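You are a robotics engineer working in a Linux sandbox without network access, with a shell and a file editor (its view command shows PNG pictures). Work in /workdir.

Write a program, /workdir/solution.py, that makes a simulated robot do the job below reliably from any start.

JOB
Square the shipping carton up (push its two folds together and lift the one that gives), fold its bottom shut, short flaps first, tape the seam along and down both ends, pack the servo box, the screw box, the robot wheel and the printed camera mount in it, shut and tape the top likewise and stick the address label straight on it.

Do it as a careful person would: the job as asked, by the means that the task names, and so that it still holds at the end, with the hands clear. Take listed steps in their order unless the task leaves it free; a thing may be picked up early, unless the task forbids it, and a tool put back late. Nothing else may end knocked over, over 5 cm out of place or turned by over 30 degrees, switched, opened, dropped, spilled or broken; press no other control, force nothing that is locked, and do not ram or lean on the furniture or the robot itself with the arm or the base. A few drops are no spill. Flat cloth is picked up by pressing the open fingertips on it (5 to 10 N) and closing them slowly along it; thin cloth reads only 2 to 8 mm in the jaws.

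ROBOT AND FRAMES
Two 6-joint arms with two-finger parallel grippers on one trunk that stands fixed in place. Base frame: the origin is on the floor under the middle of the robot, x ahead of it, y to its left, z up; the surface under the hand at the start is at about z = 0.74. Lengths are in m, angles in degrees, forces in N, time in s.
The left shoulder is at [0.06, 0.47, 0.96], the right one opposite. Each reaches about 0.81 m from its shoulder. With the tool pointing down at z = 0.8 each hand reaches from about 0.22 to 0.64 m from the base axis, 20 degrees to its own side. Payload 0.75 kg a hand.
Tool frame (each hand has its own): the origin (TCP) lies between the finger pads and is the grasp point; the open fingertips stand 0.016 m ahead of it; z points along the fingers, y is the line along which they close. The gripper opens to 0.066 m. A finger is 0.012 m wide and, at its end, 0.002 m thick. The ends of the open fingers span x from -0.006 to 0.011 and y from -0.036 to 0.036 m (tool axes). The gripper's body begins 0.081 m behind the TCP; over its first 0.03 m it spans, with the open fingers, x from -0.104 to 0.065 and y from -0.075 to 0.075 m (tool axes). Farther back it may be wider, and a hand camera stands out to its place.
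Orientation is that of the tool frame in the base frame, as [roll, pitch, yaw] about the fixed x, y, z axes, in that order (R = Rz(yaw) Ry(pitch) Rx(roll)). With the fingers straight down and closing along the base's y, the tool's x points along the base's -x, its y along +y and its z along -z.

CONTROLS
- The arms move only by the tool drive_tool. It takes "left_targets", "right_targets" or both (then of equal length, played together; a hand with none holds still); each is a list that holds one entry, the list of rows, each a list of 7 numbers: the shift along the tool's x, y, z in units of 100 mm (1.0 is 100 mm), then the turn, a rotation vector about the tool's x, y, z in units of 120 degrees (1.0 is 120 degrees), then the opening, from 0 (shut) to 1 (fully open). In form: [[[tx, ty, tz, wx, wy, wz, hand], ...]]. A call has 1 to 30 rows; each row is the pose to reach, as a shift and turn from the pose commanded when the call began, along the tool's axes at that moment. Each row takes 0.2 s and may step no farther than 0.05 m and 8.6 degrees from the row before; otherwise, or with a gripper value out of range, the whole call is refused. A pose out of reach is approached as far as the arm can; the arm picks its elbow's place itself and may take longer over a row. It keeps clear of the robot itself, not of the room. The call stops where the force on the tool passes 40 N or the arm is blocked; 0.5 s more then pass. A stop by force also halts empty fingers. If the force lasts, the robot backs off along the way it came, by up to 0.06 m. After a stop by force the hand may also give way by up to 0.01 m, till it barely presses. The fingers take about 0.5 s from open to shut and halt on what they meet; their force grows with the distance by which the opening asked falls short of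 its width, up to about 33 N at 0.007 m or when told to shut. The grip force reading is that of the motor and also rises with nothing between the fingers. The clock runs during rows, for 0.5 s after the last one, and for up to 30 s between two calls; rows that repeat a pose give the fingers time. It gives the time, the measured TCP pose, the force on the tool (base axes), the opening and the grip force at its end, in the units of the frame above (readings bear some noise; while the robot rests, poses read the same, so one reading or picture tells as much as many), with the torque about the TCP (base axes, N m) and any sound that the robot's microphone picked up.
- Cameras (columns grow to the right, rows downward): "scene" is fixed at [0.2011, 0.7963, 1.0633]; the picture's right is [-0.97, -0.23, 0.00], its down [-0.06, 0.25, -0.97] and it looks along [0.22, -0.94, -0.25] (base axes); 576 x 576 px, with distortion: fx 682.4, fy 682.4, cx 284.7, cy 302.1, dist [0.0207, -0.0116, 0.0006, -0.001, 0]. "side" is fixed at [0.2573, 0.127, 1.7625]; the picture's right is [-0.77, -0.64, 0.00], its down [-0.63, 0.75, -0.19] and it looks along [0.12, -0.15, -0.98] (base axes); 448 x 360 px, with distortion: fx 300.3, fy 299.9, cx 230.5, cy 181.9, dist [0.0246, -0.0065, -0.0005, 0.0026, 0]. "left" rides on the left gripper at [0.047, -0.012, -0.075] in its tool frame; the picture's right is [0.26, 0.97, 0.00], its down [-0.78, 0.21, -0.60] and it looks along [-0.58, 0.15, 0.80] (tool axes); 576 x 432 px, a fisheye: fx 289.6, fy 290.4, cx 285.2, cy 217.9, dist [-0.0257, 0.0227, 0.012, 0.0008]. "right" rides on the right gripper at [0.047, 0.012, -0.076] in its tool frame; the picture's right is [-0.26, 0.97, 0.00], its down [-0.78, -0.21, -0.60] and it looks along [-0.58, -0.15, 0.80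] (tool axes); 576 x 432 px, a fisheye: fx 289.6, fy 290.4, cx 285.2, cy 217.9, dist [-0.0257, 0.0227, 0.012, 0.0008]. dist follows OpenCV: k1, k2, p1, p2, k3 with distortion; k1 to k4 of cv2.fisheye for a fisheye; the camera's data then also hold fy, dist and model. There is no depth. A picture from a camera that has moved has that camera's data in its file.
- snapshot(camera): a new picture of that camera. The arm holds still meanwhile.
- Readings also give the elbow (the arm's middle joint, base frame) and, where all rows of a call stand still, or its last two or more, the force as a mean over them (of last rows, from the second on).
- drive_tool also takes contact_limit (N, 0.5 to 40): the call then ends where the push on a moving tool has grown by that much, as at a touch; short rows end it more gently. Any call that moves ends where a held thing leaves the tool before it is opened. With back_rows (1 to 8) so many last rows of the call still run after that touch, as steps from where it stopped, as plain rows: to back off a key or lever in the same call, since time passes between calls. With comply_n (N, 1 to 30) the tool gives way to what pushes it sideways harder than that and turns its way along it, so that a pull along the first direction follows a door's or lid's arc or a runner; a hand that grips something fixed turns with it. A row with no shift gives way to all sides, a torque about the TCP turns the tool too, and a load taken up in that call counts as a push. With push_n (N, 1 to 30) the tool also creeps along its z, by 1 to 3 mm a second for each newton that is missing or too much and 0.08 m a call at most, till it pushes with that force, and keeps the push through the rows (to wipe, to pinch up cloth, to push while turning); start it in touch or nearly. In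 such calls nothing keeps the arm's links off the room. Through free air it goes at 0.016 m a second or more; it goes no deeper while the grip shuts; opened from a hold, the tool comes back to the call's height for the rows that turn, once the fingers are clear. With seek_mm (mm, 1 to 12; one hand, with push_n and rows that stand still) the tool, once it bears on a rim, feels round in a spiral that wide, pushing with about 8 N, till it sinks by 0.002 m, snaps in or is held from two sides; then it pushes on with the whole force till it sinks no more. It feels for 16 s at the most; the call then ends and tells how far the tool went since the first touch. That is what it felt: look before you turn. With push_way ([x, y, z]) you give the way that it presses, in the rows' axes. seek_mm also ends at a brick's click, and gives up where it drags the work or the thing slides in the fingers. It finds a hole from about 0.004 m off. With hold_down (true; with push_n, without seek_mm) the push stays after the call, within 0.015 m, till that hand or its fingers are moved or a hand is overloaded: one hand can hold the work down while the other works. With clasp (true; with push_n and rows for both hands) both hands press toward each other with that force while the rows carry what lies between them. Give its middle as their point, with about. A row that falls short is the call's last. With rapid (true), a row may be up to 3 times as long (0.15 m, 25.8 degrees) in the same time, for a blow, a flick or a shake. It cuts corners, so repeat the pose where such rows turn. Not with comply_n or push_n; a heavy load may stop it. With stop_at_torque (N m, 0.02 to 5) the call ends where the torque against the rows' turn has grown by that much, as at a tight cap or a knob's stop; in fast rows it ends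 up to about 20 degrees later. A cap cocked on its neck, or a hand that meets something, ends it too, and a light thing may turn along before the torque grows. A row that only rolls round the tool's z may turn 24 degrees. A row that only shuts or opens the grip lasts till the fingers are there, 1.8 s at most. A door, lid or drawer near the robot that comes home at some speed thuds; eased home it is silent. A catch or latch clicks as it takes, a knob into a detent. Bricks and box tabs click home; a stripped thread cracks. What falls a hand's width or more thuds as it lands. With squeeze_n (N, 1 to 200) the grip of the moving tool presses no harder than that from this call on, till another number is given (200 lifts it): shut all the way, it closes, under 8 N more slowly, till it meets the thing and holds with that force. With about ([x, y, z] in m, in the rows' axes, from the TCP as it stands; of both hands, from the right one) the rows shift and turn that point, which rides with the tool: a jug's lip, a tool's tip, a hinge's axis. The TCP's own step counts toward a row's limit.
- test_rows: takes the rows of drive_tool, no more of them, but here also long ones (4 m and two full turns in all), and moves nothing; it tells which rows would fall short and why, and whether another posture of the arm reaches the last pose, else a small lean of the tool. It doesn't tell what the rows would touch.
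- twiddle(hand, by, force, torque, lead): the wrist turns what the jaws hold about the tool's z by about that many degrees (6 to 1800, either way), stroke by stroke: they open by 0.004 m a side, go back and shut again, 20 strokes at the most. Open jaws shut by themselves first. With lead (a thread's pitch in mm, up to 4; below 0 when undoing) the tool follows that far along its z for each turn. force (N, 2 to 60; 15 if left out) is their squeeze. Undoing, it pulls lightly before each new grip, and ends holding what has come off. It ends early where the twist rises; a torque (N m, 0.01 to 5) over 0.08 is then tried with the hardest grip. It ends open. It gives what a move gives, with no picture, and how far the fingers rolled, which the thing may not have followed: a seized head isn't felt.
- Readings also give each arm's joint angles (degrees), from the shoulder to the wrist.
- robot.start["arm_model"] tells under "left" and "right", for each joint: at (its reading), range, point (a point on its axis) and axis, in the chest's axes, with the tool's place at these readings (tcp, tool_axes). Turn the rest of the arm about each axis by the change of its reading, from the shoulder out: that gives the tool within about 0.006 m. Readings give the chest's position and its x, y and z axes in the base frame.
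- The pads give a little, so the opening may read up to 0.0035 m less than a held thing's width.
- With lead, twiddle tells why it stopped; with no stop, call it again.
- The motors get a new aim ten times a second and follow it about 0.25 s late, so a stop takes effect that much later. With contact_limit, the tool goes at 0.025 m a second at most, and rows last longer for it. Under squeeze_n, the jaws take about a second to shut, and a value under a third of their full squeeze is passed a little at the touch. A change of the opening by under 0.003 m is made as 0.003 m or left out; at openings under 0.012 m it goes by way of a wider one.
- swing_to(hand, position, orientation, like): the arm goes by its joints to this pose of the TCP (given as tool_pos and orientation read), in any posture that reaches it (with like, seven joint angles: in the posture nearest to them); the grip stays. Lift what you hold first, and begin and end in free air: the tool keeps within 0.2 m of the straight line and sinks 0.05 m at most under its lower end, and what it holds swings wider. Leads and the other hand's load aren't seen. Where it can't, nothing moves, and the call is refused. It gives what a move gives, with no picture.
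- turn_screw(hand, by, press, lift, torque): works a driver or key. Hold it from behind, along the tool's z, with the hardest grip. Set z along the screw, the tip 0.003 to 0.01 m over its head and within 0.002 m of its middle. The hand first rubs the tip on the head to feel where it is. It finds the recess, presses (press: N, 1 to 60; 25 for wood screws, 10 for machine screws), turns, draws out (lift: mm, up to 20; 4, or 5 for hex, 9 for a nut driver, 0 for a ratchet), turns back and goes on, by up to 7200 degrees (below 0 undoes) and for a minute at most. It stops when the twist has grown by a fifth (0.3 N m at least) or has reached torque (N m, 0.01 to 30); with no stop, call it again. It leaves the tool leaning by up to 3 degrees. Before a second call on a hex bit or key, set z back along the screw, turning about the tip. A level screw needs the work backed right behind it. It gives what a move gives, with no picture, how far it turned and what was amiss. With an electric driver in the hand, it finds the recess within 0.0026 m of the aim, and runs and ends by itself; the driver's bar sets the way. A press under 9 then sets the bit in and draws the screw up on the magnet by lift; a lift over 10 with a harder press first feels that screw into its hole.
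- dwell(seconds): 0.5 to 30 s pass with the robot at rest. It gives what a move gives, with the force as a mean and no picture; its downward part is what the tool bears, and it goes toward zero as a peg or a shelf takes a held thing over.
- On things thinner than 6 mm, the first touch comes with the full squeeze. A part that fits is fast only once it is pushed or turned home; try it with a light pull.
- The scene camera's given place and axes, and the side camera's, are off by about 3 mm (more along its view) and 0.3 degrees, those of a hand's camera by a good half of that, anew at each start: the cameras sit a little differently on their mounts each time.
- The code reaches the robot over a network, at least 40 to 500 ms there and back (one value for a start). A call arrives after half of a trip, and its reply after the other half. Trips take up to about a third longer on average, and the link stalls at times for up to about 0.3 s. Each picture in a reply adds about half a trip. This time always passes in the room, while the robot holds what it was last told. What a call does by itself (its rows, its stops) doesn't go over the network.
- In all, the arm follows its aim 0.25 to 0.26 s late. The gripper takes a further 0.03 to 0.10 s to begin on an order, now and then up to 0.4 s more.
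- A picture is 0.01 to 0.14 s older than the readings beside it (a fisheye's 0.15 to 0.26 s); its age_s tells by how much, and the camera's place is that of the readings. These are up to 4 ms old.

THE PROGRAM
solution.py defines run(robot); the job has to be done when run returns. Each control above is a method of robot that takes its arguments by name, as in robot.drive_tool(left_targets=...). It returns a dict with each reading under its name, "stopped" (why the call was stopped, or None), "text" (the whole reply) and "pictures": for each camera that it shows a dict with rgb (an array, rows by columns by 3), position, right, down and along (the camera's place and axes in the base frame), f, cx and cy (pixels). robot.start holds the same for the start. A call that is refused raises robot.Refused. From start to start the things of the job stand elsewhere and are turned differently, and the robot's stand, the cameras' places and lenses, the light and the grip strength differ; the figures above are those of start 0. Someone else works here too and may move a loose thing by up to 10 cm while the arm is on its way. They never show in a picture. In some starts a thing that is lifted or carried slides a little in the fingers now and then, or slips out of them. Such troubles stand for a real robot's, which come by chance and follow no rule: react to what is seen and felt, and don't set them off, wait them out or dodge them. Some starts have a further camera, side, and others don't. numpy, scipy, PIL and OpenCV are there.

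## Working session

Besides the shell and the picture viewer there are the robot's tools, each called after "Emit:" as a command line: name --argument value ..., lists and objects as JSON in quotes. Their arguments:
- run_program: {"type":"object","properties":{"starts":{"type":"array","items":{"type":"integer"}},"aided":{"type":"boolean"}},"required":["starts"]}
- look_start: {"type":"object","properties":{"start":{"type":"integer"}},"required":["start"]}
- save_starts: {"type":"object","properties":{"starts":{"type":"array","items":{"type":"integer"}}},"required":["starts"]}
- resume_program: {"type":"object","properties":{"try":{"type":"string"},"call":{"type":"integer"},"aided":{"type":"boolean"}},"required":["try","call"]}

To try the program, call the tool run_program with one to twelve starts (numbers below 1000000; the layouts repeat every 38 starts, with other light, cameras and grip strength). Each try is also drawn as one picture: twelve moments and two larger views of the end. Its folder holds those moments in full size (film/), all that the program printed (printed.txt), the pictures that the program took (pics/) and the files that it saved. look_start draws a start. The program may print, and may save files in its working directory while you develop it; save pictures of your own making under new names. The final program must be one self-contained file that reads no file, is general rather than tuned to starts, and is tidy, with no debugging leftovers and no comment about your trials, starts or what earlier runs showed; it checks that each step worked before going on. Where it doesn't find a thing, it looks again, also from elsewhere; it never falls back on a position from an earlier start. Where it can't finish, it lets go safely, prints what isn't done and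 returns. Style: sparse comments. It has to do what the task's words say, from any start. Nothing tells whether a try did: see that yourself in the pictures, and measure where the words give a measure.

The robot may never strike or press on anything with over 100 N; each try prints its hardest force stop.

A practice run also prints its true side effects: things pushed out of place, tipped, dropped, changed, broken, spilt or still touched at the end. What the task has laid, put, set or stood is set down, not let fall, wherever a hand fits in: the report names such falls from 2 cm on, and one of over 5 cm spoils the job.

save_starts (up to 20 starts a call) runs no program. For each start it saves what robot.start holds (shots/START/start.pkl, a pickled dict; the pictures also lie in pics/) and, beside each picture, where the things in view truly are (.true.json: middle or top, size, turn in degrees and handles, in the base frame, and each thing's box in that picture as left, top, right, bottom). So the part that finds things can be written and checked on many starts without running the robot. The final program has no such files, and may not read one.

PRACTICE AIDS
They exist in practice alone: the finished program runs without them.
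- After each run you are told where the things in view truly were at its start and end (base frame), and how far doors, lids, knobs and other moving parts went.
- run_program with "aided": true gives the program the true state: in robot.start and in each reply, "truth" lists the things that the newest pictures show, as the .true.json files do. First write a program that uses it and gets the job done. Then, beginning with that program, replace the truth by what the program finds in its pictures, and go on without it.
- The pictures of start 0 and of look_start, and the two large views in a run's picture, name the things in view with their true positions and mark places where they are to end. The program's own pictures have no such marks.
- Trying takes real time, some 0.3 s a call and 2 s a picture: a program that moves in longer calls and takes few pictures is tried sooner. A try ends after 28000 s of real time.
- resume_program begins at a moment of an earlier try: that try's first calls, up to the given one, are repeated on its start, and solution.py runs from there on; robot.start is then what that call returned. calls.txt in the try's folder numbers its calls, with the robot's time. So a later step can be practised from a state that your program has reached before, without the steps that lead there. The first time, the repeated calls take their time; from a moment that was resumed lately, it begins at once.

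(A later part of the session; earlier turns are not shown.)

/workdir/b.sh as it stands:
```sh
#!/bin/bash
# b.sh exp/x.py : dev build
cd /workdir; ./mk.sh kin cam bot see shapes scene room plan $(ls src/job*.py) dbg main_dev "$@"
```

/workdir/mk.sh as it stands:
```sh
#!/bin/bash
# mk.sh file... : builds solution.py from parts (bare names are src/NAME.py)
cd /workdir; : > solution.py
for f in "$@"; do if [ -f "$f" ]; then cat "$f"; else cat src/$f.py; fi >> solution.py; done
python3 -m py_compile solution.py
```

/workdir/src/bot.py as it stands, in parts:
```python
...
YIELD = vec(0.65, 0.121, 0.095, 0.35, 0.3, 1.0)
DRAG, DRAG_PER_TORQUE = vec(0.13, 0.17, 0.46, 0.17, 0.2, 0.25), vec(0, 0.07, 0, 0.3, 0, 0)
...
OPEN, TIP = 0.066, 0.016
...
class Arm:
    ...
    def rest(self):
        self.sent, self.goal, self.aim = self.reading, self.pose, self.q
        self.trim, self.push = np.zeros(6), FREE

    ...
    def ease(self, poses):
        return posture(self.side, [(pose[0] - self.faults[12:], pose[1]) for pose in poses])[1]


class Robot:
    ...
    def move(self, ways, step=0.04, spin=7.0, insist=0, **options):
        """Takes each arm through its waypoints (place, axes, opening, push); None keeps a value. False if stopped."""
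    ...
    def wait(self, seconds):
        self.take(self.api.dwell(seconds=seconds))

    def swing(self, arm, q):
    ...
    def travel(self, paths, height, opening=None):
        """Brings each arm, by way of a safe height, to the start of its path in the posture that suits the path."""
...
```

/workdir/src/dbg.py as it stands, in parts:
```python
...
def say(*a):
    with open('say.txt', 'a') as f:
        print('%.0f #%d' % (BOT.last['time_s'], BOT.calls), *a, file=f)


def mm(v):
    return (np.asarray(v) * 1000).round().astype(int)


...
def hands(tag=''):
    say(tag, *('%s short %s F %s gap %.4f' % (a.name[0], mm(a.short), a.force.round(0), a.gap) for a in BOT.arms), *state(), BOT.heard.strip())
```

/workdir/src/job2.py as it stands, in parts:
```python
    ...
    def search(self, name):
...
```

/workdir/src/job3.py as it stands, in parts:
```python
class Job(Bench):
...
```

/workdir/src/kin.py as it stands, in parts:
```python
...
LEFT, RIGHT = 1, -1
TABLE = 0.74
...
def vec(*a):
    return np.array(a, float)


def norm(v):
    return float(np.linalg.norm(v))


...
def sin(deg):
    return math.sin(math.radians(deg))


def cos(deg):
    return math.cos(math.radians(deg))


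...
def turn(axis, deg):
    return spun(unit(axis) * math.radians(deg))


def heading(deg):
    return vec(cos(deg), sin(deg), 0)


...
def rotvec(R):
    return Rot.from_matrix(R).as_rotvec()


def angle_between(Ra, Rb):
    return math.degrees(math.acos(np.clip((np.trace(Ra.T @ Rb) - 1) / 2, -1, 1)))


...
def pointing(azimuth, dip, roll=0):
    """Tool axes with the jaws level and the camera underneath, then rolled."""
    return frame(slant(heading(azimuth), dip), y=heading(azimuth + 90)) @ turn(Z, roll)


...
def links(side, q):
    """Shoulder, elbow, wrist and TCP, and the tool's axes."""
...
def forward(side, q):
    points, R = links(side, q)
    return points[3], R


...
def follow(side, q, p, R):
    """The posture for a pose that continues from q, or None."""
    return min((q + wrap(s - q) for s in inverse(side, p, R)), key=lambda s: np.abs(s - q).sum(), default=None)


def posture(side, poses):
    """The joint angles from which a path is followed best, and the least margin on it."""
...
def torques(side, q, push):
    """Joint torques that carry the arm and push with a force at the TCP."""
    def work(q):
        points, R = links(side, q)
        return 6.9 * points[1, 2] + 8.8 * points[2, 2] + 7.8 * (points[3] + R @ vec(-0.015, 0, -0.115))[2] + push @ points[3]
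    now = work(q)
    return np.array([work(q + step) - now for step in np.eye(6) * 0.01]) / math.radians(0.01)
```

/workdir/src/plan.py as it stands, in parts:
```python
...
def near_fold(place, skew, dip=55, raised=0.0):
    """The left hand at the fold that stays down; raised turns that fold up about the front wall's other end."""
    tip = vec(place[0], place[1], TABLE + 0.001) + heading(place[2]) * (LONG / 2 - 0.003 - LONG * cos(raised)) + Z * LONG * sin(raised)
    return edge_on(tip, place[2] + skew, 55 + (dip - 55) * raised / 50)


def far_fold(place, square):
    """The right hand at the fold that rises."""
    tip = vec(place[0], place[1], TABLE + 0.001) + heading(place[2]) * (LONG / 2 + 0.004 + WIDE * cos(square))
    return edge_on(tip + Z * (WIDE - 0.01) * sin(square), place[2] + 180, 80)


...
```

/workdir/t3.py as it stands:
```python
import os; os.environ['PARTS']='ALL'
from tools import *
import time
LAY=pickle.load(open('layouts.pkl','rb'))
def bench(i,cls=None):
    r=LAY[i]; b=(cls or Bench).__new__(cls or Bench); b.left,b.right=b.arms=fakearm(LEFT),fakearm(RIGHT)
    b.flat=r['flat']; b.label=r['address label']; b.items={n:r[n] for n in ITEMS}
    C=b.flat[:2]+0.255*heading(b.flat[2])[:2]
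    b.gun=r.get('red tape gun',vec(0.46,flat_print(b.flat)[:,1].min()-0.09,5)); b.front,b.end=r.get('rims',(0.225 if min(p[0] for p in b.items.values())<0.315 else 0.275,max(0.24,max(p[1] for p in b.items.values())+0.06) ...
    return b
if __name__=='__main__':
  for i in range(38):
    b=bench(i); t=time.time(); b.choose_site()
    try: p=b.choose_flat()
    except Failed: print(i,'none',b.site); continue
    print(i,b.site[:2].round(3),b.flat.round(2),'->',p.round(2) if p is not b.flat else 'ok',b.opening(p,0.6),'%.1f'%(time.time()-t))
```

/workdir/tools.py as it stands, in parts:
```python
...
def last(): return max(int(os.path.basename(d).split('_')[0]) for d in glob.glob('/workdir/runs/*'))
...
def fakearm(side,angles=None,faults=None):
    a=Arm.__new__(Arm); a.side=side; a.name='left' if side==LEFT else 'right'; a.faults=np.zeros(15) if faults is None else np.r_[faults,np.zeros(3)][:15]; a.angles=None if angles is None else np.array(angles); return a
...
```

Emit:
run_program --starts '[1,0,12]' --aided true

```text
start 1: the program ran to its end; ended at 261 s after 121 calls; force stops 12, the hardest at 54 N; side effects: none; picture: runs/047_start1/film.png
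truly, at the start (base frame, m): shipping carton middle [0.392, -0.043, 0.742], turned -77.0 degrees; servo box middle [0.318, 0.176, 0.754], turned -115.0 degrees; shipping carton inside top [0.349, -0.053, 0.818], turned -77.0 degrees; screw box middle [0.414, 0.184, 0.756], turned -37.0 degrees; robot wheel middle [0.418, 0.288, 0.751], turned 68.0 degrees; printed camera mount middle [0.33, 0.297, 0.757], turned 37.0 degrees; address label middle [0.592, 0.253, 0.815], turned -87.0 degrees; shipping carton left bottom flap middle [0.303, -0.032, 0.748], turned to 0.0 degrees (shut 90.0, open 0.0); shipping carton front bottom flap middle [0.305, -0.062, 0.742], turned to 0.0 degrees (shut 90.0, open 0.0); shipping carton left wall middle [0.385, -0.013, 0.748], turned to 2.0 degrees (shut 90.0, open 0.0); shipping carton back bottom flap middle [0.339, -0.208, 0.751], turned to 0.0 degrees (shut 90.0, open 0.0); shipping carton back wall middle [0.425, -0.189, 0.751], turned to 178.0 degrees (shut 90.0, open 0.0); shipping carton right bottom flap middle [0.349, -0.237, 0.744], turned to -0.0 degrees (shut 90.0, open 0.0); shipping carton left top flap middle [0.468, 0.005, 0.748], turned to 0.0 degrees (shut 90.0, open 0.0); shipping carton front top flap middle [0.479, -0.023, 0.742], turned to 0.0 degrees (shut 90.0, open 0.0); shipping carton back top flap middle [0.512, -0.169, 0.751], turned to 0.0 degrees (shut 90.0, open 0.0)
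truly, at the end (base frame, m): shipping carton middle [0.29, -0.15, 0.866], turned -79.0 degrees; servo box middle [0.379, 0.383, 0.754], turned -179.0 degrees; shipping carton inside top [0.366, -0.135, 0.911], turned -79.0 degrees; screw box middle [0.483, 0.18, 0.756], turned -180.0 degrees; robot wheel middle [0.418, 0.288, 0.751], turned 68.0 degrees; printed camera mount middle [0.33, 0.297, 0.757], turned 37.0 degrees; address label middle [0.592, 0.253, 0.815], turned -87.0 degrees; shipping carton left bottom flap middle [0.346, -0.034, 0.951], turned to -0.4 degrees (shut 90.0, open 0.0); shipping carton front bottom flap middle [0.291, -0.15, 0.955], turned to 0.3 degrees (shut 90.0, open 0.0); shipping carton right bottom flap middle [0.387, -0.244, 0.951], turned to -0.3 degrees (shut 90.0, open 0.0); shipping carton left wall middle [0.346, -0.034, 0.866], turned to 86.9 degrees (shut 90.0, open 0.0); shipping carton back bottom flap middle [0.442, -0.128, 0.955], turned to 0.4 degrees (shut 90.0, open 0.0); shipping carton right wall middle [0.387, -0.244, 0.866], turned to 86.9 degrees (shut 90.0, open 0.0); shipping carton back wall middle [0.443, -0.128, 0.866], turned to 93.1 degrees (shut 90.0, open 0.0); shipping carton left top flap middle [0.346, -0.034, 0.782], turned to -0.9 degrees (shut 90.0, open 0.0); shipping carton front top flap middle [0.291, -0.15, 0.778], turned to 0.9 degrees (shut 90.0, open 0.0)
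truly, parts that move: shipping carton left bottom flap turns from 90 (shut) to 0 (open) degrees: 0 at the start, -0.4 to 0 on the way, -0.4 at the end; shipping carton front bottom flap turns from 90 (shut) to 0 (open) degrees: 0 at the start, 0 to 0.3 on the way, 0.3 at the end; shipping carton left wall turns from 90 (shut) to 0 (open) degrees: 2 at the start, 2 to 135 on the way, 86.9 at the end; shipping carton back bottom flap turns from 90 (shut) to 0 (open) degrees: 0 at the start, 0 to 0.4 on the way, 0.4 at the end; shipping carton back wall turns from 90 (shut) to 0 (open) degrees: 178 at the start, 45 to 178 on the way, 93.1 at the end; shipping carton right bottom flap turns from 90 (shut) to 0 (open) degrees: -0 at the start, -1.4 to -0 on the way, -0.3 at the end; shipping carton left top flap turns from 90 (shut) to 0 (open) degrees: 0 at the start, -0.9 to 0 on the way, -0.9 at the end; shipping carton front top flap turns from 90 (shut) to 0 (open) degrees: 0 at the start, 0 to 0.9 on the way, 0.9 at the end

start 0: the program ran to its end; ended at 113 s after 69 calls; force stops 0; side effects: none; picture: runs/047_start0/film.png
truly, at the start (base frame, m): shipping carton middle [0.427, -0.12, 0.742], turned -117.0 degrees; servo box middle [0.292, 0.128, 0.754], turned -13.0 degrees; shipping carton inside top [0.387, -0.1, 0.818], turned -117.0 degrees; screw box middle [0.409, 0.29, 0.756], turned 156.0 degrees; robot wheel middle [0.391, 0.151, 0.751], turned 16.0 degrees; printed camera mount middle [0.401, 0.064, 0.757], turned 89.0 degrees; address label middle [0.565, 0.12, 0.815], turned -64.0 degrees; shipping carton back bottom flap middle [0.28, -0.214, 0.751], turned to 0.0 degrees (shut 90.0, open 0.0); shipping carton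 front bottom flap middle [0.347, -0.08, 0.742], turned to 0.0 degrees (shut 90.0, open 0.0); shipping carton left bottom flap middle [0.364, -0.055, 0.748], turned to 0.0 degrees (shut 90.0, open 0.0); shipping carton back wall middle [0.359, -0.254, 0.751], turned to 178.0 degrees (shut 90.0, open 0.0); shipping carton right bottom flap middle [0.27, -0.242, 0.744], turned to -0.0 degrees (shut 90.0, open 0.0); shipping carton left wall middle [0.44, -0.093, 0.748], turned to 2.0 degrees (shut 90.0, open 0.0); shipping carton back top flap middle [0.439, -0.294, 0.751], turned to 0.0 degrees (shut 90.0, open 0.0); shipping carton front top flap middle [0.506, -0.16, 0.742], turned to 0.0 degrees (shut 90.0, open 0.0); shipping carton left top flap middle [0.516, -0.131, 0.748], turned to 0.0 degrees (shut 90.0, open 0.0)
truly, at the end (base frame, m): shipping carton middle [0.382, -0.005, 0.742], turned -75.0 degrees; servo box middle [0.292, 0.128, 0.754], turned -13.0 degrees; shipping carton inside top [0.339, -0.017, 0.819], turned -75.0 degrees; screw box middle [0.409, 0.29, 0.756], turned 156.0 degrees; robot wheel middle [0.313, 0.237, 0.751], turned 16.0 degrees; printed camera mount middle [0.453, 0.198, 0.757], turned 1.0 degrees; address label middle [0.565, 0.12, 0.815], turned -64.0 degrees; shipping carton back bottom flap middle [0.326, -0.143, 0.837], turned to 0.1 degrees (shut 90.0, open 0.0); shipping carton left bottom flap middle [0.288, 0.018, 0.791], turned to 0.3 degrees (shut 90.0, open 0.0); shipping carton back wall middle [0.412, -0.12, 0.837], turned to 142.3 degrees (shut 90.0, open 0.0); shipping carton left wall middle [0.37, 0.04, 0.791], turned to 37.7 degrees (shut 90.0, open 0.0); shipping carton right bottom flap middle [0.342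, -0.187, 0.788], turned to 0.4 degrees (shut 90.0, open 0.0); shipping carton left top flap middle [0.452, 0.061, 0.791], turned to 0.2 degrees (shut 90.0, open 0.0); shipping carton right wall middle [0.424, -0.166, 0.788], turned to 37.7 degrees (shut 90.0, open 0.0); shipping carton back top flap middle [0.498, -0.098, 0.837], turned to 0.2 degrees (shut 90.0, open 0.0); shipping carton front bottom flap middle [0.296, -0.028, 0.742], turned to 0.0 degrees (shut 90.0, open 0.0)
truly, parts that move: shipping carton back bottom flap turns from 90 (shut) to 0 (open) degrees: 0 at the start, 0 to 0.1 on the way, 0.1 at the end; shipping carton front bottom flap turns from 90 (shut) to 0 (open) degrees: 0 at the start, 0 to 0 on the way, 0 at the end; shipping carton left bottom flap turns from 90 (shut) to 0 (open) degrees: 0 at the start, 0 to 0.3 on the way, 0.3 at the end; shipping carton back wall turns from 90 (shut) to 0 (open) degrees: 178 at the start, 89.3 to 178 on the way, 142.3 at the end; shipping carton right bottom flap turns from 90 (shut) to 0 (open) degrees: -0 at the start, -0 to 0.4 on the way, 0.4 at the end; shipping carton left wall turns from 90 (shut) to 0 (open) degrees: 2 at the start, 2 to 90.7 on the way, 37.7 at the end; shipping carton back top flap turns from 90 (shut) to 0 (open) degrees: 0 at the start, 0 to 0.2 on the way, 0.2 at the end; shipping carton front top flap turns from 90 (shut) to 0 (open) degrees: 0 at the start, -0.1 to 0 on the way, -0.1 at the end
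FAILED Failed('the carton is not to be seen')

start 12: the program ran to its end; ended at 184 s after 98 calls; force stops 0; side effects: none; picture: runs/047_start12/film.png
truly, at the start (base frame, m): shipping carton middle [0.42, -0.156, 0.742], turned -90.0 degrees; servo box middle [0.352, 0.071, 0.754], turned 174.0 degrees; shipping carton inside top [0.375, -0.156, 0.818], turned -90.0 degrees; screw box middle [0.35, -0.006, 0.756], turned -94.0 degrees; robot wheel middle [0.465, 0.078, 0.751], turned -90.0 degrees; printed camera mount middle [0.556, 0.154, 0.757], turned 26.0 degrees; address label middle [0.566, 0.05, 0.815], turned -91.0 degrees; shipping carton left bottom flap middle [0.335, -0.126, 0.748], turned to 0.0 degrees (shut 90.0, open 0.0); shipping carton front bottom flap middle [0.331, -0.156, 0.742], turned to 0.0 degrees (shut 90.0, open 0.0); shipping carton left wall middle [0.42, -0.126, 0.748], turned to 2.0 degrees (shut 90.0, open 0.0); shipping carton back bottom flap middle [0.331, -0.306, 0.751], turned to 0.0 degrees (shut 90.0, open 0.0); shipping carton back wall middle [0.42, -0.306, 0.751], turned to 178.0 degrees (shut 90.0, open 0.0); shipping carton left top flap middle [0.505, -0.126, 0.748], turned to 0.0 degrees (shut 90.0, open 0.0); shipping carton front top flap middle [0.509, -0.156, 0.742], turned to 0.0 degrees (shut 90.0, open 0.0); shipping carton back top flap middle [0.509, -0.306, 0.751], turned to 0.0 degrees (shut 90.0, open 0.0); label feeder middle [0.592, 0.05, 0.777], turned -91.0 degrees
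truly, at the end (base frame, m): shipping carton middle [0.431, -0.152, 0.742], turned -85.0 degrees; servo box middle [0.436, 0.224, 0.754], turned -179.0 degrees; shipping carton inside top [0.387, -0.156, 0.818], turned -85.0 degrees; screw box middle [0.316, 0.202, 0.756], turned -180.0 degrees; robot wheel middle [0.465, 0.078, 0.751], turned -90.0 degrees; printed camera mount middle [0.556, 0.154, 0.757], turned 26.0 degrees; address label middle [0.566, 0.05, 0.815], turned -91.0 degrees; shipping carton back bottom flap middle [0.345, -0.186, 0.893], turned to -0.4 degrees (shut 90.0, open 0.0); shipping carton back wall middle [0.433, -0.178, 0.893], turned to 100.1 degrees (shut 90.0, open 0.0); shipping carton left bottom flap middle [0.338, -0.065, 0.818], turned to -1.2 degrees (shut 90.0, open 0.0); shipping carton right bottom flap middle [0.356, -0.278, 0.817], turned to 0.7 degrees (shut 90.0, open 0.0); shipping carton left wall middle [0.423, -0.059, 0.818], turned to 79.9 degrees (shut 90.0, open 0.0); shipping carton back top flap middle [0.522, -0.171, 0.893], turned to 0.3 degrees (shut 90.0, open 0.0); shipping carton right wall middle [0.441, -0.272, 0.817], turned to 79.9 degrees (shut 90.0, open 0.0); shipping carton left top flap middle [0.508, -0.052, 0.818], turned to 0.1 degrees (shut 90.0, open 0.0)
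truly, parts that move: shipping carton left bottom flap turns from 90 (shut) to 0 (open) degrees: 0 at the start, -1.2 to 0.4 on the way, -1.2 at the end; shipping carton front bottom flap turns from 90 (shut) to 0 (open) degrees: 0 at the start, -0.1 to 0.8 on the way, 0.7 at the end; shipping carton left wall turns from 90 (shut) to 0 (open) degrees: 2 at the start, 2 to 135 on the way, 79.9 at the end; shipping carton back bottom flap turns from 90 (shut) to 0 (open) degrees: 0 at the start, -0.6 to 0 on the way, -0.4 at the end; shipping carton back wall turns from 90 (shut) to 0 (open) degrees: 178 at the start, 45 to 178 on the way, 100.1 at the end; shipping carton left top flap turns from 90 (shut) to 0 (open) degrees: 0 at the start, 0 to 0.3 on the way, 0.1 at the end; shipping carton front top flap turns from 90 (shut) to 0 (open) degrees: 0 at the start, -0.4 to 0.2 on the way, 0.2 at the end; shipping carton back top flap turns from 90 (shut) to 0 (open) degrees: 0 at the start, 0 to 0.3 on the way, 0.3 at the end
FAILED Failed('the carton is not to be seen')
```

```bash
cd /workdir && for s in 1 0 12; do echo == $s; cut -c1-190 runs/047_start$s/say.txt | sed 's/ gap 0.0000//g' | head -48; done
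```

```text
== 1
19 #14 survey 0.275 0.43500000000000005
19 #14 choose_flat [  0.392  -0.046 -77.642] -> [  0.392  -0.046 -77.642]
34 #22 pick True servo box [ 0.318  0.176 64.157] gap 0.0454
42 #27 shift True left servo box (0, 90, np.float64(0.046)) [0.375 0.38  0.   ] [0.379, 0.383, 0.754]
52 #35 pick True screw box [  0.414   0.18  142.328] gap 0.0395
64 #41 shift True left screw box (180, 90, np.float64(0.04)) [0.475 0.18  0.   ] [0.483, 0.18, 0.756]
69 #44 fit [  0.392  -0.045 -77.696] share 0.89 [0.392, -0.043, 0.742] -77.0 lw=2
69 #44 MARK laid
75 #46   mv l short [1 1 2] F [ 2. -0.  3.] r short [-1  0  0] F [-7. -2.  2.] [0.392, -0.043, 0.742] -77.0 lw=2 
75 #47   mv l short [ 4 -1  1] F [ 5. -5. -6.] r short [-2  0  0] F [-7. -2.  2.] [0.392, -0.043, 0.742] -77.0 lw=2 
76 #48   mv l short [ 1 -1 -2] F [-7.  8.  8.] r short [-2 -1  1] F [-5. -1.  4.] [0.392, -0.043, 0.742] -77.0 lw=2 
77 #49   mv l short [ 0  0 -2] F [-7.  7.  9.] r short [2 1 1] F [ 8.  2. -6.] [0.392, -0.043, 0.742] -77.0 lw=2 
78 #50   mv l short [-2 -3 -2] F [-7.  8.  5.] r short [ 0  1 -1] F [-4. -2.  1.] [0.392, -0.043, 0.742] -77.0 lw=2 
84 #52 STOP stopped in row 8 (right hand): the arm was blocked; the commanded pose is now the measured
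86 #53 STOP stopped in row 5 (right hand): the arm was blocked; the commanded pose is now the measured
88 #54 STOP stopped in row 5 (right hand): the arm was blocked (hand on something outside); the comman
89 #55 STOP stopped in row 5 (right hand): the arm was blocked; the commanded pose is now the measured
89 #55   mv l short [0 0 0] F [-3.  4.  3.] r short [0 0 0] F [7. 3. 1.] [0.399, -0.029, 0.783] -72.0 lw=2 
93 #56 STOP stopped in row 19 (right hand): the arm was blocked; the commanded pose is now the measure
94 #57   mv l short [ 10  10 -14] F [-8.  9. -1.] r short [-27  68   2] F [ 0. -1. -0.] [0.435, -0.053, 0.742] -74.0 lw=2 heard: thud
105 #59   mv l short [ -2   4 -11] F [-6.  5.  4.] r short [-27  68   1] F [ 0. -0. -1.] [0.435, -0.053, 0.742] -74.0 lw=2 
107 #60   mv l short [ -5   3 -10] F [-1. -0. -6.] r short [-21  64 -10] F [ 2. -0. -5.] [0.435, -0.053, 0.742] -74.0 lw=2 
107 #60 bend
111 #63 fit [  0.435  -0.056 -74.263   1.904] share 0.96 [0.435, -0.053, 0.742] -74.0 lw=2
117 #65 STOP stopped in row 2 (right hand): the force on the tool passed its limit at 54 N (the reading
117 #65   mv l short [0 0 0] F [-2.  2. -2.] r short [0 0 0] F [-6. -0.  0.] [0.435, -0.053, 0.742] -74.0 lw=2 
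120 #66 STOP stopped in row 10 (right hand): the force on the tool passed its limit at 40 N (the readin
120 #66   mv l short [0 0 0] F [ 2. -2. -1.] r short [0 0 0] F [-1. -1.  3.] [0.435, -0.053, 0.742] -74.0 lw=2 
123 #67 STOP stopped in row 13 (right hand): the force on the tool passed its limit at 40 N (the readin
125 #68 STOP stopped in row 2 (right hand): the force on the tool passed its limit at 40 N (the reading
126 #69 STOP stopped in row 2 (right hand): the force on the tool passed its limit at 40 N (the reading
126 #69   mv l short [0 0 0] F [-3.  2. -1.] r short [0 0 0] F [-5. -1.  5.] [0.435, -0.053, 0.742] -74.0 lw=2 
129 #70 STOP stopped in row 10 (right hand): the force on the tool passed its limit at 40 N (the readin
135 #71   mv l short [ 11  15 -10] F [-3. -1.  6.] r short [  8 -16  -9] F [-9. -6.  0.] [0.418, -0.016, 0.742] -74.0 lw=2 
139 #72   mv l short [  6   6 -11] F [-5.  7.  1.] r short [  7 -16  -9] F [-8. -4. -0.] [0.418, -0.015, 0.742] -74.0 lw=2 
149 #74   mv l short [ -4   4 -10] F [-5.  6.  5.] r short [  7 -17  -9] F [-4. -3.  0.] [0.418, -0.015, 0.742] -74.0 lw=2 
152 #75   mv l short [ -4   2 -10] F [ 2. -2. -4.] r short [-4  4 -8] F [ 3.  1. -4.] [0.418, -0.015, 0.742] -74.0 lw=2 
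152 #75 bend
156 #78 fit [  0.418  -0.017 -75.095   2.767] share 0.96 [0.418, -0.015, 0.742] -74.0 lw=2
162 #80 STOP stopped in row 1 (right hand): the force on the tool passed its limit at 46 N (the reading
162 #80   mv l short [0 0 0] F [ 1. -0. -1.] r short [0 0 0] F [-2.  0.  2.] [0.418, -0.014, 0.742] -74.0 lw=2 
164 #81 STOP stopped in row 5 (right hand): the force on the tool passed its limit at 41 N (the reading
164 #81   mv l short [0 0 0] F [ 1. -0. -3.] r short [0 0 0] F [-1. -1.  2.] [0.418, -0.014, 0.742] -74.0 lw=2 
166 #82 STOP stopped in row 7 (right hand): the force on the tool passed its limit at 40 N (the reading
167 #83 STOP stopped in row 1 (right hand): the force on the tool passed its limit at 40 N (the reading
168 #84 STOP stopped in row 1 (right hand): the force on the tool passed its limit at 40 N (the reading
168 #84   mv l short [0 0 0] F [-1.  0.  0.] r short [0 0 0] F [-5. -1.  5.] [0.418, -0.014, 0.742] -74.0 lw=2 
176 #86   mv l short [ 9 15 -8] F [ 1. -2.  5.] r short [ 12 -17  -9] F [-8. -8. -1.] [0.412, -0.008, 0.742] -73.0 lw=2 
== 0
17 #14 survey 0.22999999999999998 0.39
17 #14 choose_flat [   0.426   -0.118 -116.897] -> [  0.375  -0.105 -90.   ]
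28 #21 pick True robot wheel [0.388 0.152 0.   ] gap 0.0522
34 #25 shift True left robot wheel (0, 90, np.float64(0.053)) [0.31 0.24 0.  ] [0.313, 0.237, 0.751]
42 #31 pick True camera mount [ 0.398  0.067 87.451] gap 0.0478
54 #37 shift True left camera mount (270, 54, np.float64(0.048)) [0.45 0.2  0.  ] None
58 #40 fit [   0.426   -0.118 -116.861] share 0.97 [0.427, -0.12, 0.742] -117.0 lw=2
71 #46 fit [  0.379  -0.103 -91.25 ] share 0.94 [0.378, -0.105, 0.742] -91.0 lw=2
71 #46 choose_flat [  0.379  -0.103 -91.25 ] -> [  0.379  -0.103 -91.25 ]
72 #49 fit [  0.379  -0.103 -91.21 ] share 0.94 [0.378, -0.105, 0.742] -91.0 lw=2
72 #49 MARK laid
78 #51   mv l short [-2  0 -2] F [-5.  6.  8.] r short [2 1 1] F [-1.  1.  3.] [0.378, -0.105, 0.742] -91.0 lw=2 
78 #52   mv l short [-2  0 -2] F [-7. 10. 10.] r short [-2 -1 -1] F [-5. -1.  1.] [0.378, -0.105, 0.742] -91.0 lw=2 
79 #53   mv l short [-6 -4 -2] F [-6. 12. 10.] r short [-2 -1 -1] F [-5. -2.  4.] [0.378, -0.104, 0.742] -91.0 lw=2 
85 #55 STOP stopped in row 8 (right hand): the arm was blocked; the commanded pose is now the measured
86 #56 STOP stopped in row 4 (right hand): the arm was blocked; the commanded pose is now the measured
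88 #57 STOP stopped in row 4 (right hand): the arm was blocked; the commanded pose is now the measured
89 #58 STOP stopped in row 4 (right hand): the arm was blocked; the commanded pose is now the measured
89 #58   mv l short [0 0 0] F [-1.  2.  2.] r short [0 0 0] F [ 4.  1. -0.] [0.397, -0.08, 0.782] -86.0 lw=2 
92 #59 STOP stopped in row 13 (left hand): the arm was blocked; the commanded pose is now the measured
95 #60   mv l short [18  8 -8] F [-8. 13. -1.] r short [-10  28   1] F [ 1. -3.  1.] [0.375, -0.162, 0.839] -76.0 lw=90 
105 #62   mv l short [ 5  6 -6] F [-4.  6.  4.] r short [-8 22  1] F [ 0.  0. -0.] [0.393, -0.108, 0.743] -78.0 lw=32 
107 #63   mv l short [ 1  3 -8] F [ 0. -2. -6.] r short [-8 20 -6] F [ 2.  1. -4.] [0.397, -0.064, 0.784] -77.0 lw=32 
107 #63 bend
111 #66 fit [  0.35   -0.128 -80.001  94.055] share 0.23 [0.382, -0.005, 0.742] -75.0 lw=38
113 #69 fit [  0.402  -0.097 -77.381  -8.981] share 0.26 [0.382, -0.005, 0.742] -75.0 lw=38
113 #69 FAILED Failed('the carton is not to be seen')
== 12
18 #14 survey 0.28 0.28500000000000003
18 #14 choose_flat [  0.423  -0.158 -90.44 ] -> [  0.39  -0.12 -90.  ]
35 #22 pick True screw box [ 0.354 -0.008 85.064] gap 0.0396
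43 #26 shift True left screw box (0, 90, np.float64(0.04)) [0.32 0.2  0.  ] [0.316, 0.202, 0.756]
52 #32 pick True servo box [ 0.356  0.069 -7.571] gap 0.0452
57 #36 shift True left servo box (0, 90, np.float64(0.046)) [0.44 0.22 0.  ] [0.436, 0.224, 0.754]
60 #39 fit [  0.423  -0.158 -90.476] share 0.97 [0.42, -0.156, 0.742] -90.0 lw=2
73 #45 fit [  0.395  -0.123 -89.944] share 0.95 [0.392, -0.121, 0.742] -90.0 lw=2
73 #45 choose_flat [  0.395  -0.123 -89.944] -> [  0.395  -0.123 -89.944]
75 #48 fit [  0.395  -0.123 -89.879] share 0.94 [0.392, -0.121, 0.742] -90.0 lw=2
75 #48 MARK laid
82 #50   mv l short [0 1 1] F [-1.  1.  2.] r short [1 0 0] F [2. 0. 4.] [0.392, -0.121, 0.742] -90.0 lw=2 
83 #51   mv l short [ 0  1 -2] F [-4.  5.  4.] r short [ 3 -1  1] F [0. 0. 3.] [0.392, -0.121, 0.742] -90.0 lw=2 
84 #52   mv l short [ 0  1 -2] F [-3.  3.  4.] r short [-2  1 -1] F [-6. -1.  3.] [0.392, -0.121, 0.742] -90.0 lw=2 
85 #53   mv l short [-4 -5 -1] F [-9. 13. 10.] r short [-3  1 -1] F [-5. -1.  3.] [0.392, -0.121, 0.742] -90.0 lw=2 
91 #55 STOP stopped in row 8 (right hand): the arm was blocked; the commanded pose is now the measured
92 #56 STOP stopped in row 4 (right hand): the arm was blocked; the commanded pose is now the measured
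94 #57 STOP stopped in row 5 (right hand): the arm was blocked; the commanded pose is now the measured
95 #58 STOP stopped in row 4 (right hand): the arm was blocked; the commanded pose is now the measured
95 #58   mv l short [0 0 0] F [-1.  3.  4.] r short [0 0 0] F [-0. -0. -0.] [0.413, -0.095, 0.784] -87.0 lw=2 
99 #59 STOP stopped in row 14 (left hand): the arm was blocked; the commanded pose is now the measured
101 #60   mv l short [ 14   9 -11] F [-10.  14.  -2.] r short [-9 28  0] F [-0. -1. -0.] [0.384, -0.191, 0.862] -86.0 lw=2 
111 #62   mv l short [  1   6 -11] F [ 1. -0.  3.] r short [-9 28  0] F [-0.  0. -0.] [0.382, -0.174, 0.742] -87.0 lw=2 
114 #63   mv l short [-1  2 -9] F [-0. -0. -5.] r short [-8 28 -7] F [ 2. -0. -5.] [0.382, -0.174, 0.742] -87.0 lw=2 
114 #63 bend
118 #66 fit [  0.387  -0.176 -87.51    1.398] share 0.97 [0.382, -0.174, 0.742] -87.0 lw=2
124 #68   mv l short [4 0 4] F [-0.  0.  2.] r short [0 0 3] F [ 1. -1.  2.] [0.382, -0.174, 0.742] -87.0 lw=2 
125 #69   mv l short [0 0 0] F [ 0. -0. -6.] r short [ 2 -1  0] F [ 6. -1. -6.] [0.382, -0.174, 0.742] -87.0 lw=2 
126 #70   mv l short [-1  1 -1] F [-8.  9.  5.] r short [ 1  0 -1] F [2. 0. 3.] [0.382, -0.174, 0.742] -87.0 lw=2 
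127 #71   mv l short [-3 -2 -1] F [-8. 11.  5.] r short [1 2 0] F [ 5. -1. -2.] [0.382, -0.174, 0.742] -87.0 lw=2 
135 #73   mv l short [ 2  2 -1] F [-4. 10.  5.] r short [ 0  4 -9] F [-12. -10.  18.] [0.384, -0.176, 0.743] -86.0 lw=84 
140 #74   mv l short [3 1 3] F [-10.  21.  -0.] r short [-1  3 -8] F [-7. -8. 18.] [0.389, -0.212, 0.821] -87.0 lw=135 
150 #76   mv l short [-3 -2 -3] F [-8. 15.  4.] r short [ -2  -1 -10] F [-3. -5. 15.] [0.391, -0.173, 0.744] -88.0 lw=87 
152 #77   mv l short [-1  1 -6] F [ 0.  0. -6.] r short [-2  8 -1] F [ 2.  0. -4.] [0.391, -0.173, 0.742] -88.0 lw=78 
152 #77 bend
157 #80 fit [  0.393  -0.177 -88.479  79.108] share 0.91 [0.391, -0.173, 0.742] -88.0 lw=78
157 #80 MARK square
167 #83   mv l short [ 2  0 -2] F [ 5. -2.  2.] gap 0.0657 r short [-7 22 -8] F [-1.  1.  4.] gap 0.0498 [0.391, -0.173, 0.742] -88.0 lw=78 
167 #84   mv l short [ 2  0 -2] F [ 5. -3.  2.] gap 0.0657 r short [-7 23 -6] F [ 0. -2.  4.] gap 0.0498 [0.391, -0.173, 0.742] -88.0 lw=78 
168 #85   mv l short [ 2 -1 -2] F [ 5. -3.  1.] gap 0.0657 r short [-7 22 -6] F [ 1. -2.  3.] gap 0.0498 [0.391, -0.173, 0.742] -88.0 lw=78 
169 #86   mv l short [ 2 -1 -2] F [ 5. -3.  1.] gap 0.0657 r short [ 36  24 -31] F [-0. -2.  3.] gap 0.0498 [0.391, -0.173, 0.742] -88.0 lw=78 
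170 #87   mv l short [ 3 -1 -2] F [ 5. -2.  0.] gap 0.0657 r short [ 37  23 -30] F [-2. -2.  0.] gap 0.0248 [0.391, -0.173, 0.742] -88.0 lw=78 
172 #88   mv l short [ 3 -1 -2] F [ 3. -3.  0.] gap 0.0657 r short [138  64 130] F [-0.  0. -1.] [0.391, -0.173, 0.742] -88.0 lw=78 
175 #89   mv l short [ 3 -1 -2] F [ 4. -1.  1.] gap 0.0657 r short [-1 -4  0] F [-9. -5. -2.] gap 0.0452 [0.431, -0.152, 0.742] -85.0 lw=80 
176 #90   mv l short [ 3 -1 -2] F [ 3. -1.  1.] gap 0.0657 r short [-2 -4 -3] F [-10.  -5.  -5.] gap 0.0452 [0.431, -0.152, 0.742] -85.0 lw=80 
177 #91   mv l short [ 3 -1 -2] F [ 2. -2.  1.] gap 0.0657 r short [-3 -3 -3] F [-12.  -6.  -5.] gap 0.0452 [0.431, -0.152, 0.742] -85.0 lw=80 
182 #95 fit [  0.383  -0.143 -84.451  97.622 -10.687   2.919   2.693  -7.925] share 0.24 [0.431, -0.152, 0.742] -85.0 lw=80
184 #98 fit [  0.385  -0.158 -84.721  90.296 -13.852   7.631  -3.663 -20.282] share 0.29 [0.431, -0.152, 0.742] -85.0 lw=80
```

```bash
cd /workdir && cat > t4.py <<'E'
from tools import *
for place in [(0.392,-0.045,-77.7),(0.379,-0.103,-91),(0.395,-0.123,-90),(0.387,-0.176,-87.5),(0.36,-0.15,-90),(0.36,-0.1,-100),(0.36,-0.1,-80),(0.36,-0.18,-75)]:
    place=vec(*place); u=heading(place[2]); out=[]
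    for side,pose,F in ((RIGHT,far_fold(place,2),-18*u),(LEFT,near_fold(place,0),18*u)):
        q=posture(side,[pose])[0]; load=torques(side,q,F)-torques(side,q,0*F); dq=YIELD*load+np.sign(load)*DRAG
        p,R=forward(side,q+dq); out.append((round(norm(p-pose[0])*1000),round(angle_between(R,pose[1]),1),dq.round(1)))
    print(place,*out)
E
python3 t4.py; sed -n 50,58p runs/047_start1/calls.txt | cut -c1-200;  cut -c1-190 runs/047_start1/say.txt | sed 's/ gap 0.0000//g' | tail -22
```

```text
[  0.392  -0.045 -77.7  ] (40, 4.6, array([ 5. , -0.2, -0.5,  1. ,  0.3, -0.3])) (28, 2.9, array([ 2.6, -0.5, -1.1,  0.5,  0.4,  0. ]))
[  0.379  -0.103 -91.   ] (24, 3.3, array([ 3.8, -0.3, -0.6,  0.8,  0.3,  0. ])) (40, 3.7, array([ 4. , -0.5, -0.9,  0.7, -0.2,  0. ]))
[  0.395  -0.123 -90.   ] (27, 3.5, array([ 4. , -0.2, -0.6,  0.8,  0.3,  0. ])) (43, 3.8, array([ 4. , -0.5, -0.9,  0.7, -0.3,  0. ]))
[  0.387  -0.176 -87.5  ] (27, 3.7, array([4.1, 0.2, 0.5, 0.8, 0.5, 0. ])) (41, 3.5, array([ 3.6, -0.5, -0.9,  0.7, -0.6,  0. ]))
[  0.36  -0.15 -90.  ] (21, 3.1, array([ 3.6, -0.2, -0.5,  0.8,  0.5,  0. ])) (39, 3.5, array([ 3.6, -0.5, -0.9,  0.6, -0.4,  0. ]))
[   0.36   -0.1  -100.  ] (17, 2.7, array([ 2.8, -0.4, -0.8,  0.6, -0.3,  0. ])) (48, 4.6, array([ 4.7, -0.4, -0.8,  0.8,  0.3,  0. ]))
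[  0.36  -0.1  -80.  ] (30, 3.8, array([ 4.3, -0.2, -0.5,  0.9,  0.4,  0. ])) (26, 2.6, array([ 2.4, -0.6, -1.1,  0.5, -0.2,  0. ]))
[  0.36  -0.18 -75.  ] (32, 4.2, array([4.4, 0.3, 0.6, 0.9, 0.7, 0. ])) (23, 2.6, array([ 1.6, -0.6, -1.1,  0.4, -0.9,  0. ]))
50 78.3 s drive_tool
51 82.4 s drive_tool
52 84.5 s drive_tool
53 85.9 s drive_tool
54 87.5 s drive_tool
55 88.9 s drive_tool
56 93.3 s drive_tool
57 94.4 s drive_tool
58 101.0 s dwell
203 #95   mv l short [3 1 1] F [ 1. -0.  2.] r short [0 0 1] F [1. 0. 3.] [0.412, -0.008, 0.742] -73.0 lw=2 
204 #96   mv l short [0 0 1] F [-0.  1. -5.] r short [1 0 1] F [-2. -1.  2.] [0.412, -0.008, 0.742] -73.0 lw=2 
205 #97   mv l short [-1  0 -2] F [-8.  7. 11.] r short [ 3 -3 -1] F [-5. -1.  7.] [0.412, -0.008, 0.742] -73.0 lw=2 
206 #98   mv l short [-2  1 -1] F [-7.  8. 11.] r short [ 0 -1  1] F [-1.  0.  4.] [0.412, -0.008, 0.742] -73.0 lw=2 
207 #99 STOP stopped in row 2 (left hand): the force on the tool passed its limit at 42 N (the readings
208 #100   mv l short [-3 -1 -4] F [-3.  4.  4.] r short [-2  1  0] F [ 2.  1. -4.] [0.412, -0.008, 0.742] -73.0 lw=2 
216 #102   mv l short [ 0  0 -2] F [-3.  6.  2.] r short [ -3   3 -13] F [ -7. -14.   5.] [0.412, -0.01, 0.743] -72.0 lw=86 
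220 #103   mv l short [ 3 -4  1] F [-9. 14. -0.] r short [ -2   3 -11] F [ -7. -14.   4.] [0.421, -0.042, 0.821] -71.0 lw=135 
230 #105   mv l short [-6 -9  0] F [-6. 12.  5.] r short [  1  -6 -13] F [-0. -5.  8.] [0.415, -0.005, 0.742] -74.0 lw=88 
233 #106   mv l short [-1 -1 -4] F [-1. -0. -5.] r short [-3  3 -8] F [ 0.  1. -5.] [0.416, -0.008, 0.742] -73.0 lw=82 
233 #106 bend
237 #109 fit [  0.417  -0.011 -72.912  82.626] share 0.81 [0.416, -0.008, 0.742] -73.0 lw=82
237 #109 MARK square
245 #112   mv l short [ 2 -1 -3] F [ 5. -2.  2.] gap 0.0658 r short [-4  4 -7] F [-2. -4.  3.] gap 0.0500 [0.416, -0.008, 0.742] -73.0 lw=82 
246 #113   mv l short [ 2 -1 -3] F [ 4. -2.  0.] gap 0.0658 r short [1 0 1] F [-1. -5.  3.] gap 0.0500 [0.416, -0.008, 0.742] -73.0 lw=82 
247 #114   mv l short [ 2 -1 -3] F [ 4. -3.  1.] gap 0.0658 r short [ 2 -2  0] F [-3. -4.  4.] gap 0.0500 [0.416, -0.008, 0.742] -73.0 lw=82 
249 #115   mv l short [ 2 -2 -2] F [ 4. -2.  2.] gap 0.0658 r short [ 2 -3  1] F [-1. -2.  2.] gap 0.0024 [0.417, -0.004, 0.742] -74.0  
253 #116   mv l short [ 2 -2 -2] F [ 3. -1.  0.] gap 0.0658 r short [-1  3 -2] F [-8. -4. -2.] gap 0.0024 [0.288, -0.149, 0.867] -79.0 lw=87 
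255 #117   mv l short [ 3 -2 -2] F [ 3. -2.  0.] gap 0.0658 r short [-1  2 -2] F [-2. -2.  1.] gap 0.0448 [0.29, -0.15, 0.866] -79.0 lw=87 
256 #118   mv l short [ 3 -2 -2] F [ 4. -2.  1.] gap 0.0658 r short [ 1  2 -6] F [-11.  -5.  -3.] gap 0.0448 [0.29, -0.15, 0.866] -79.0 lw=87 
260 #121 fit [  0.365  -0.144 -79.226  86.486   3.385  -2.687  -0.965   1.066] share 0.83 [0.29, -0.15, 0.866] -79.0 lw=87
260 #121 MARK stood
```

```bash
cd /workdir && cat > t4.py <<'E'
from t3 import *
def spath(start,end,depth,s,dip):
    path=[]
    for t in np.linspace(0,1,10):
        x,y,yaw=start[:3]+(end-start[:3])*t; tip=90*t; u=heading(yaw); T=turn(u,90-tip)
        centre=vec(x,y,TABLE+0.0785*cos(tip)+depth*sin(tip))
        path.append((centre+T@(s*u+0.0769*heading(yaw+90)+0.116*Z),T@pointing(yaw,dip)))
    return path
site=vec(0.36,-0.14,-82)
print(spath(vec(0.39,-0.04,-77),site,0.126,0,40)[0])
for place in [(0.39,-0.04,-77),(0.38,-0.1,-90),(0.38,-0.18,-75),(0.42,-0.07,-100),(0.35,-0.1,-63),(0.47,-0.07,-85),(0.34,-0.21,-75),(0.45,-0.13,-75),(0.5,-0.12,-82)]:
    place=vec(*place); d=0.054 if place[0]==0.5 else 0.126
    print(place,[[round(e) if np.isfinite(e:=fakearm(LEFT).ease(spath(place,site,d,s,dip))) else None for dip in (35,45,55,65)] for s in (0,-0.03,-0.05)])
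E
python3 t4.py; sed -n 80,84p runs/047_start12/calls.txt; grep -h -o "out of reach.*" runs/0[0-4]*/printed.txt | cut -c1-200| sort | uniq -c | sort -rn | head
```

```text
(array([ 0.277 , -0.0661,  0.8954]), array([[ 0.6018,  0.    ,  0.7986],
       [ 0.7986,  0.    , -0.6018],
       [-0.    ,  1.    , -0.    ]]))
[  0.39  -0.04 -77.  ] [[7, 7, None, None], [4, 19, None, None], [2, 18, 22, None]]
[  0.38  -0.1  -90.  ] [[4, 7, None, None], [2, 15, None, None], [0, 14, 22, None]]
[  0.38  -0.18 -75.  ] [[7, 0, None, None], [12, 8, None, None], [10, 12, 5, None]]
[   0.42   -0.07 -100.  ] [[-3, 7, None, None], [1, 5, None, None], [3, 3, 18, None]]
[  0.35  -0.1  -63.  ] [[12, 6, None, None], [11, 11, None, None], [9, 15, 8, None]]
[  0.47  -0.07 -85.  ] [[2, 7, None, None], [1, 13, None, None], [1, 12, 22, None]]
[  0.34  -0.21 -75.  ] [[0, None, None, None], [8, 0, None, None], [11, 6, -6, None]]
[  0.45  -0.13 -75.  ] [[12, 7, None, None], [8, 16, None, None], [6, 19, 14, None]]
[  0.5   -0.12 -82.  ] [[2, 14, None, None], [-2, 14, 16, None], [-4, 11, 19, 11]]
80 157.0 s snapshot
81 160.9 s drive_tool
82 165.7 s drive_tool
83 166.6 s drive_tool
84 167.4 s drive_tool
      4 out of reach, approached as far as the arm can: row 1 (row 1: joint 4 at its end (1 is at the shoulder); short by 0.005 m and 1.0 degrees)']
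      2 out of reach, approached as far as the arm can: row 2 (row 2: the arm is stretched; short by 0.003 m and 4.0 degrees)']
      2 out of reach, approached as far as the arm can: row 1 (row 1: joint 4 at its end (1 is at the shoulder); short by 0.01 m and 7.0 degrees)']
      2 out of reach, approached as far as the arm can: row 1 (row 1: joint 4 at its end (1 is at the shoulder); short by 0.009 m and 5.0 degrees)']
      1 out of reach, approached as far as the arm can: row 9 (row 9: joint 5 at its end (1 is at the shoulder); short by 0.008 m and 2.0 degrees)
      1 out of reach, approached as far as the arm can: row 8 (row 8: the arm is stretched; short by 0.01 m and 0.0 degrees)']
      1 out of reach, approached as far as the arm can: row 4 (row 4: the arm is stretched; short by 0.02 m and 0.0 degrees)']
      1 out of reach, approached as far as the arm can: row 2 (row 2: the arm is stretched; short by 0.008 m and 8.0 degrees)']
      1 out of reach, approached as far as the arm can: row 2 (row 2: the arm is stretched; short by 0.008 m and 0.0 degrees)']
      1 out of reach, approached as far as the arm can: row 2 (row 2: the arm is stretched; short by 0.007 m and 0.0 degrees)']
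```

View /workdir/runs/047_start12/film.png

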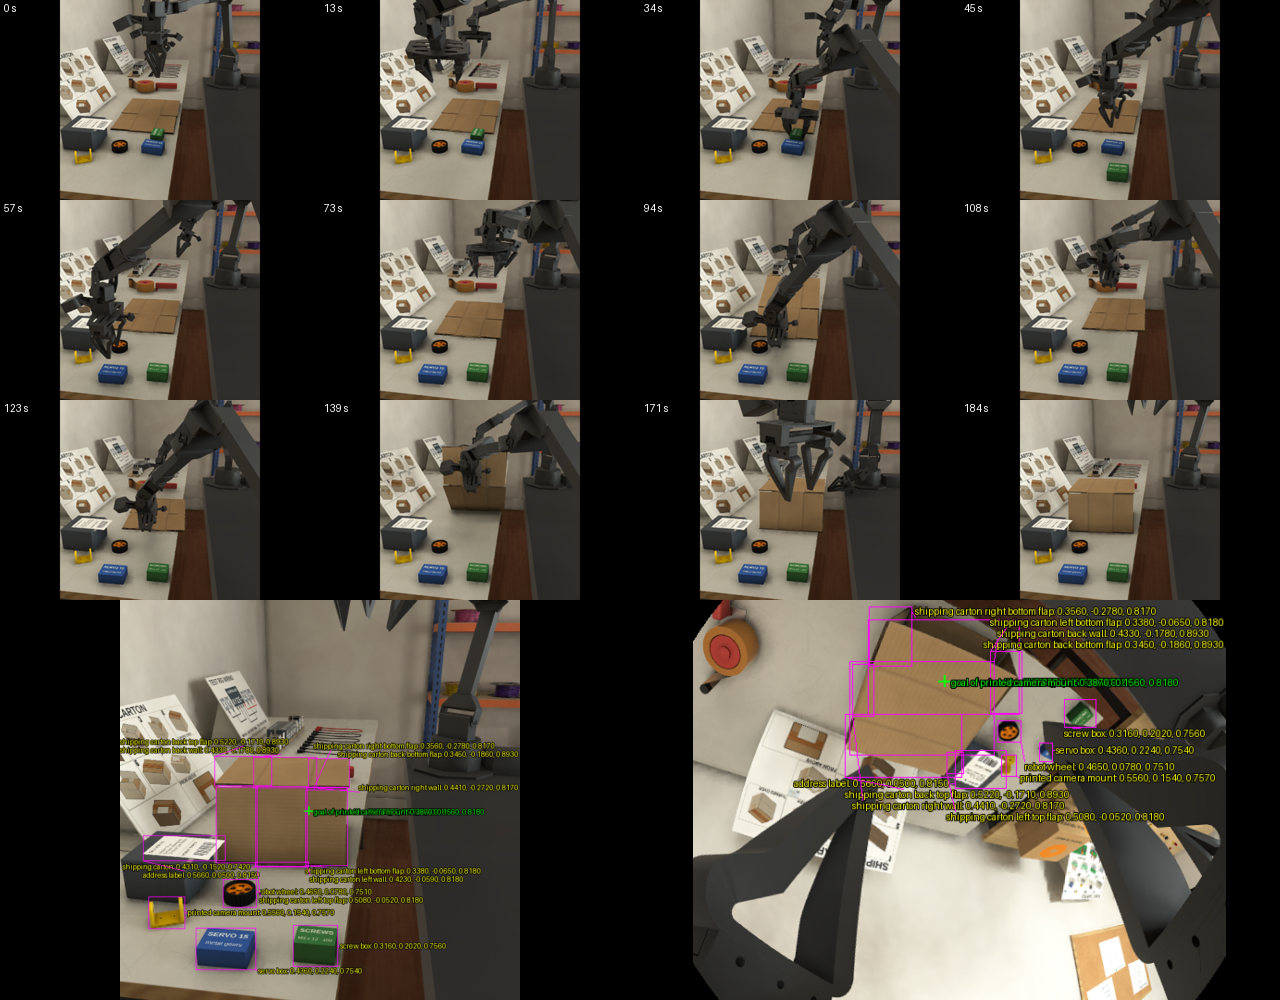

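```bash
cd /workdir && cat > exp/r2.py <<'E'


def probe(job, arm, poses, tag):
    job.bot.travel({arm: [poses[0]]}, 1.0, OPEN)
    p0, R0 = arm.sent
    rows = [[*map(float, R0.T @ (p - p0) * 10), *map(float, np.degrees(rotvec(R0.T @ R)) / 120), 1.0] for p, R in poses[1:]]
    r = job.bot.api.test_rows(**{arm.name + '_targets': [rows]})
    m = re.search(r'row (\d+)', r['text'])
    k = int(m[1]) if m else -1
    q = follow(arm.side, arm.q, *poses[k])
    say(tag, poses[k][0].round(3), 'wrist', links(arm.side, q)[0][2].round(3), q.round(0), r['text'][:330])


def run(robot):
    job = Job(robot)
    L, R = job.arms
    for a in job.arms: job.bot.swing(a, a.q)
    job.rest(L)
    for y in (-0.29, -0.2, -0.4):
        probe(job, R, [(vec(x, y, 0.87), pointing(0, 30)) for x in np.arange(0.42, 0.14, -0.01)], 'dip30')
    probe(job, R, [(vec(x, -0.2, z), pointing(0, 90)) for x, z in [(0.3, 0.95)] + [(0.12, z) for z in np.arange(0.95, 0.76, -0.01)]], 'down over stand')
    probe(job, R, [(vec(x, -0.2, z), pointing(0, 90)) for x, z in [(0.3, 0.95)] + [(x, 0.77) for x in np.arange(0.3, 0.1, -0.01)]], 'towards stand')
    job.rest(R)
    for az in (-22, -32):
        probe(job, L, [(vec(x, -0.03, 0.895), pointing(az, 0, 90)) for x in np.arange(0.4, 0.14, -0.01)], 'left level')
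    job.rest(L)
    job.bot.loud = True
    p = vec(0.36, -0.3, 0.75)
    job.bot.travel({R: [(p + 0.05 * Z, pointing(0, 90))]}, 0.9, 0)
    job.bot.move({R: [(p + 0.012 * Z,)]})
    hands()
    job.bot.move({L: [(None, None, None, 10 * Y)]})
    a = L.pose[0]
    job.bot.move({R: [(p - 0.03 * Z,)]}, step=0.002)
    say('idle moved', mm(L.pose[0] - a)); job.bot.wait(1); say('idle moved', mm(L.pose[0] - a), BOT.last['text'][-200:])
    job.bot.move({R: [(p + 0.05 * Z,)]})
E
./b.sh exp/r2.py
```

```text
(no output)
```

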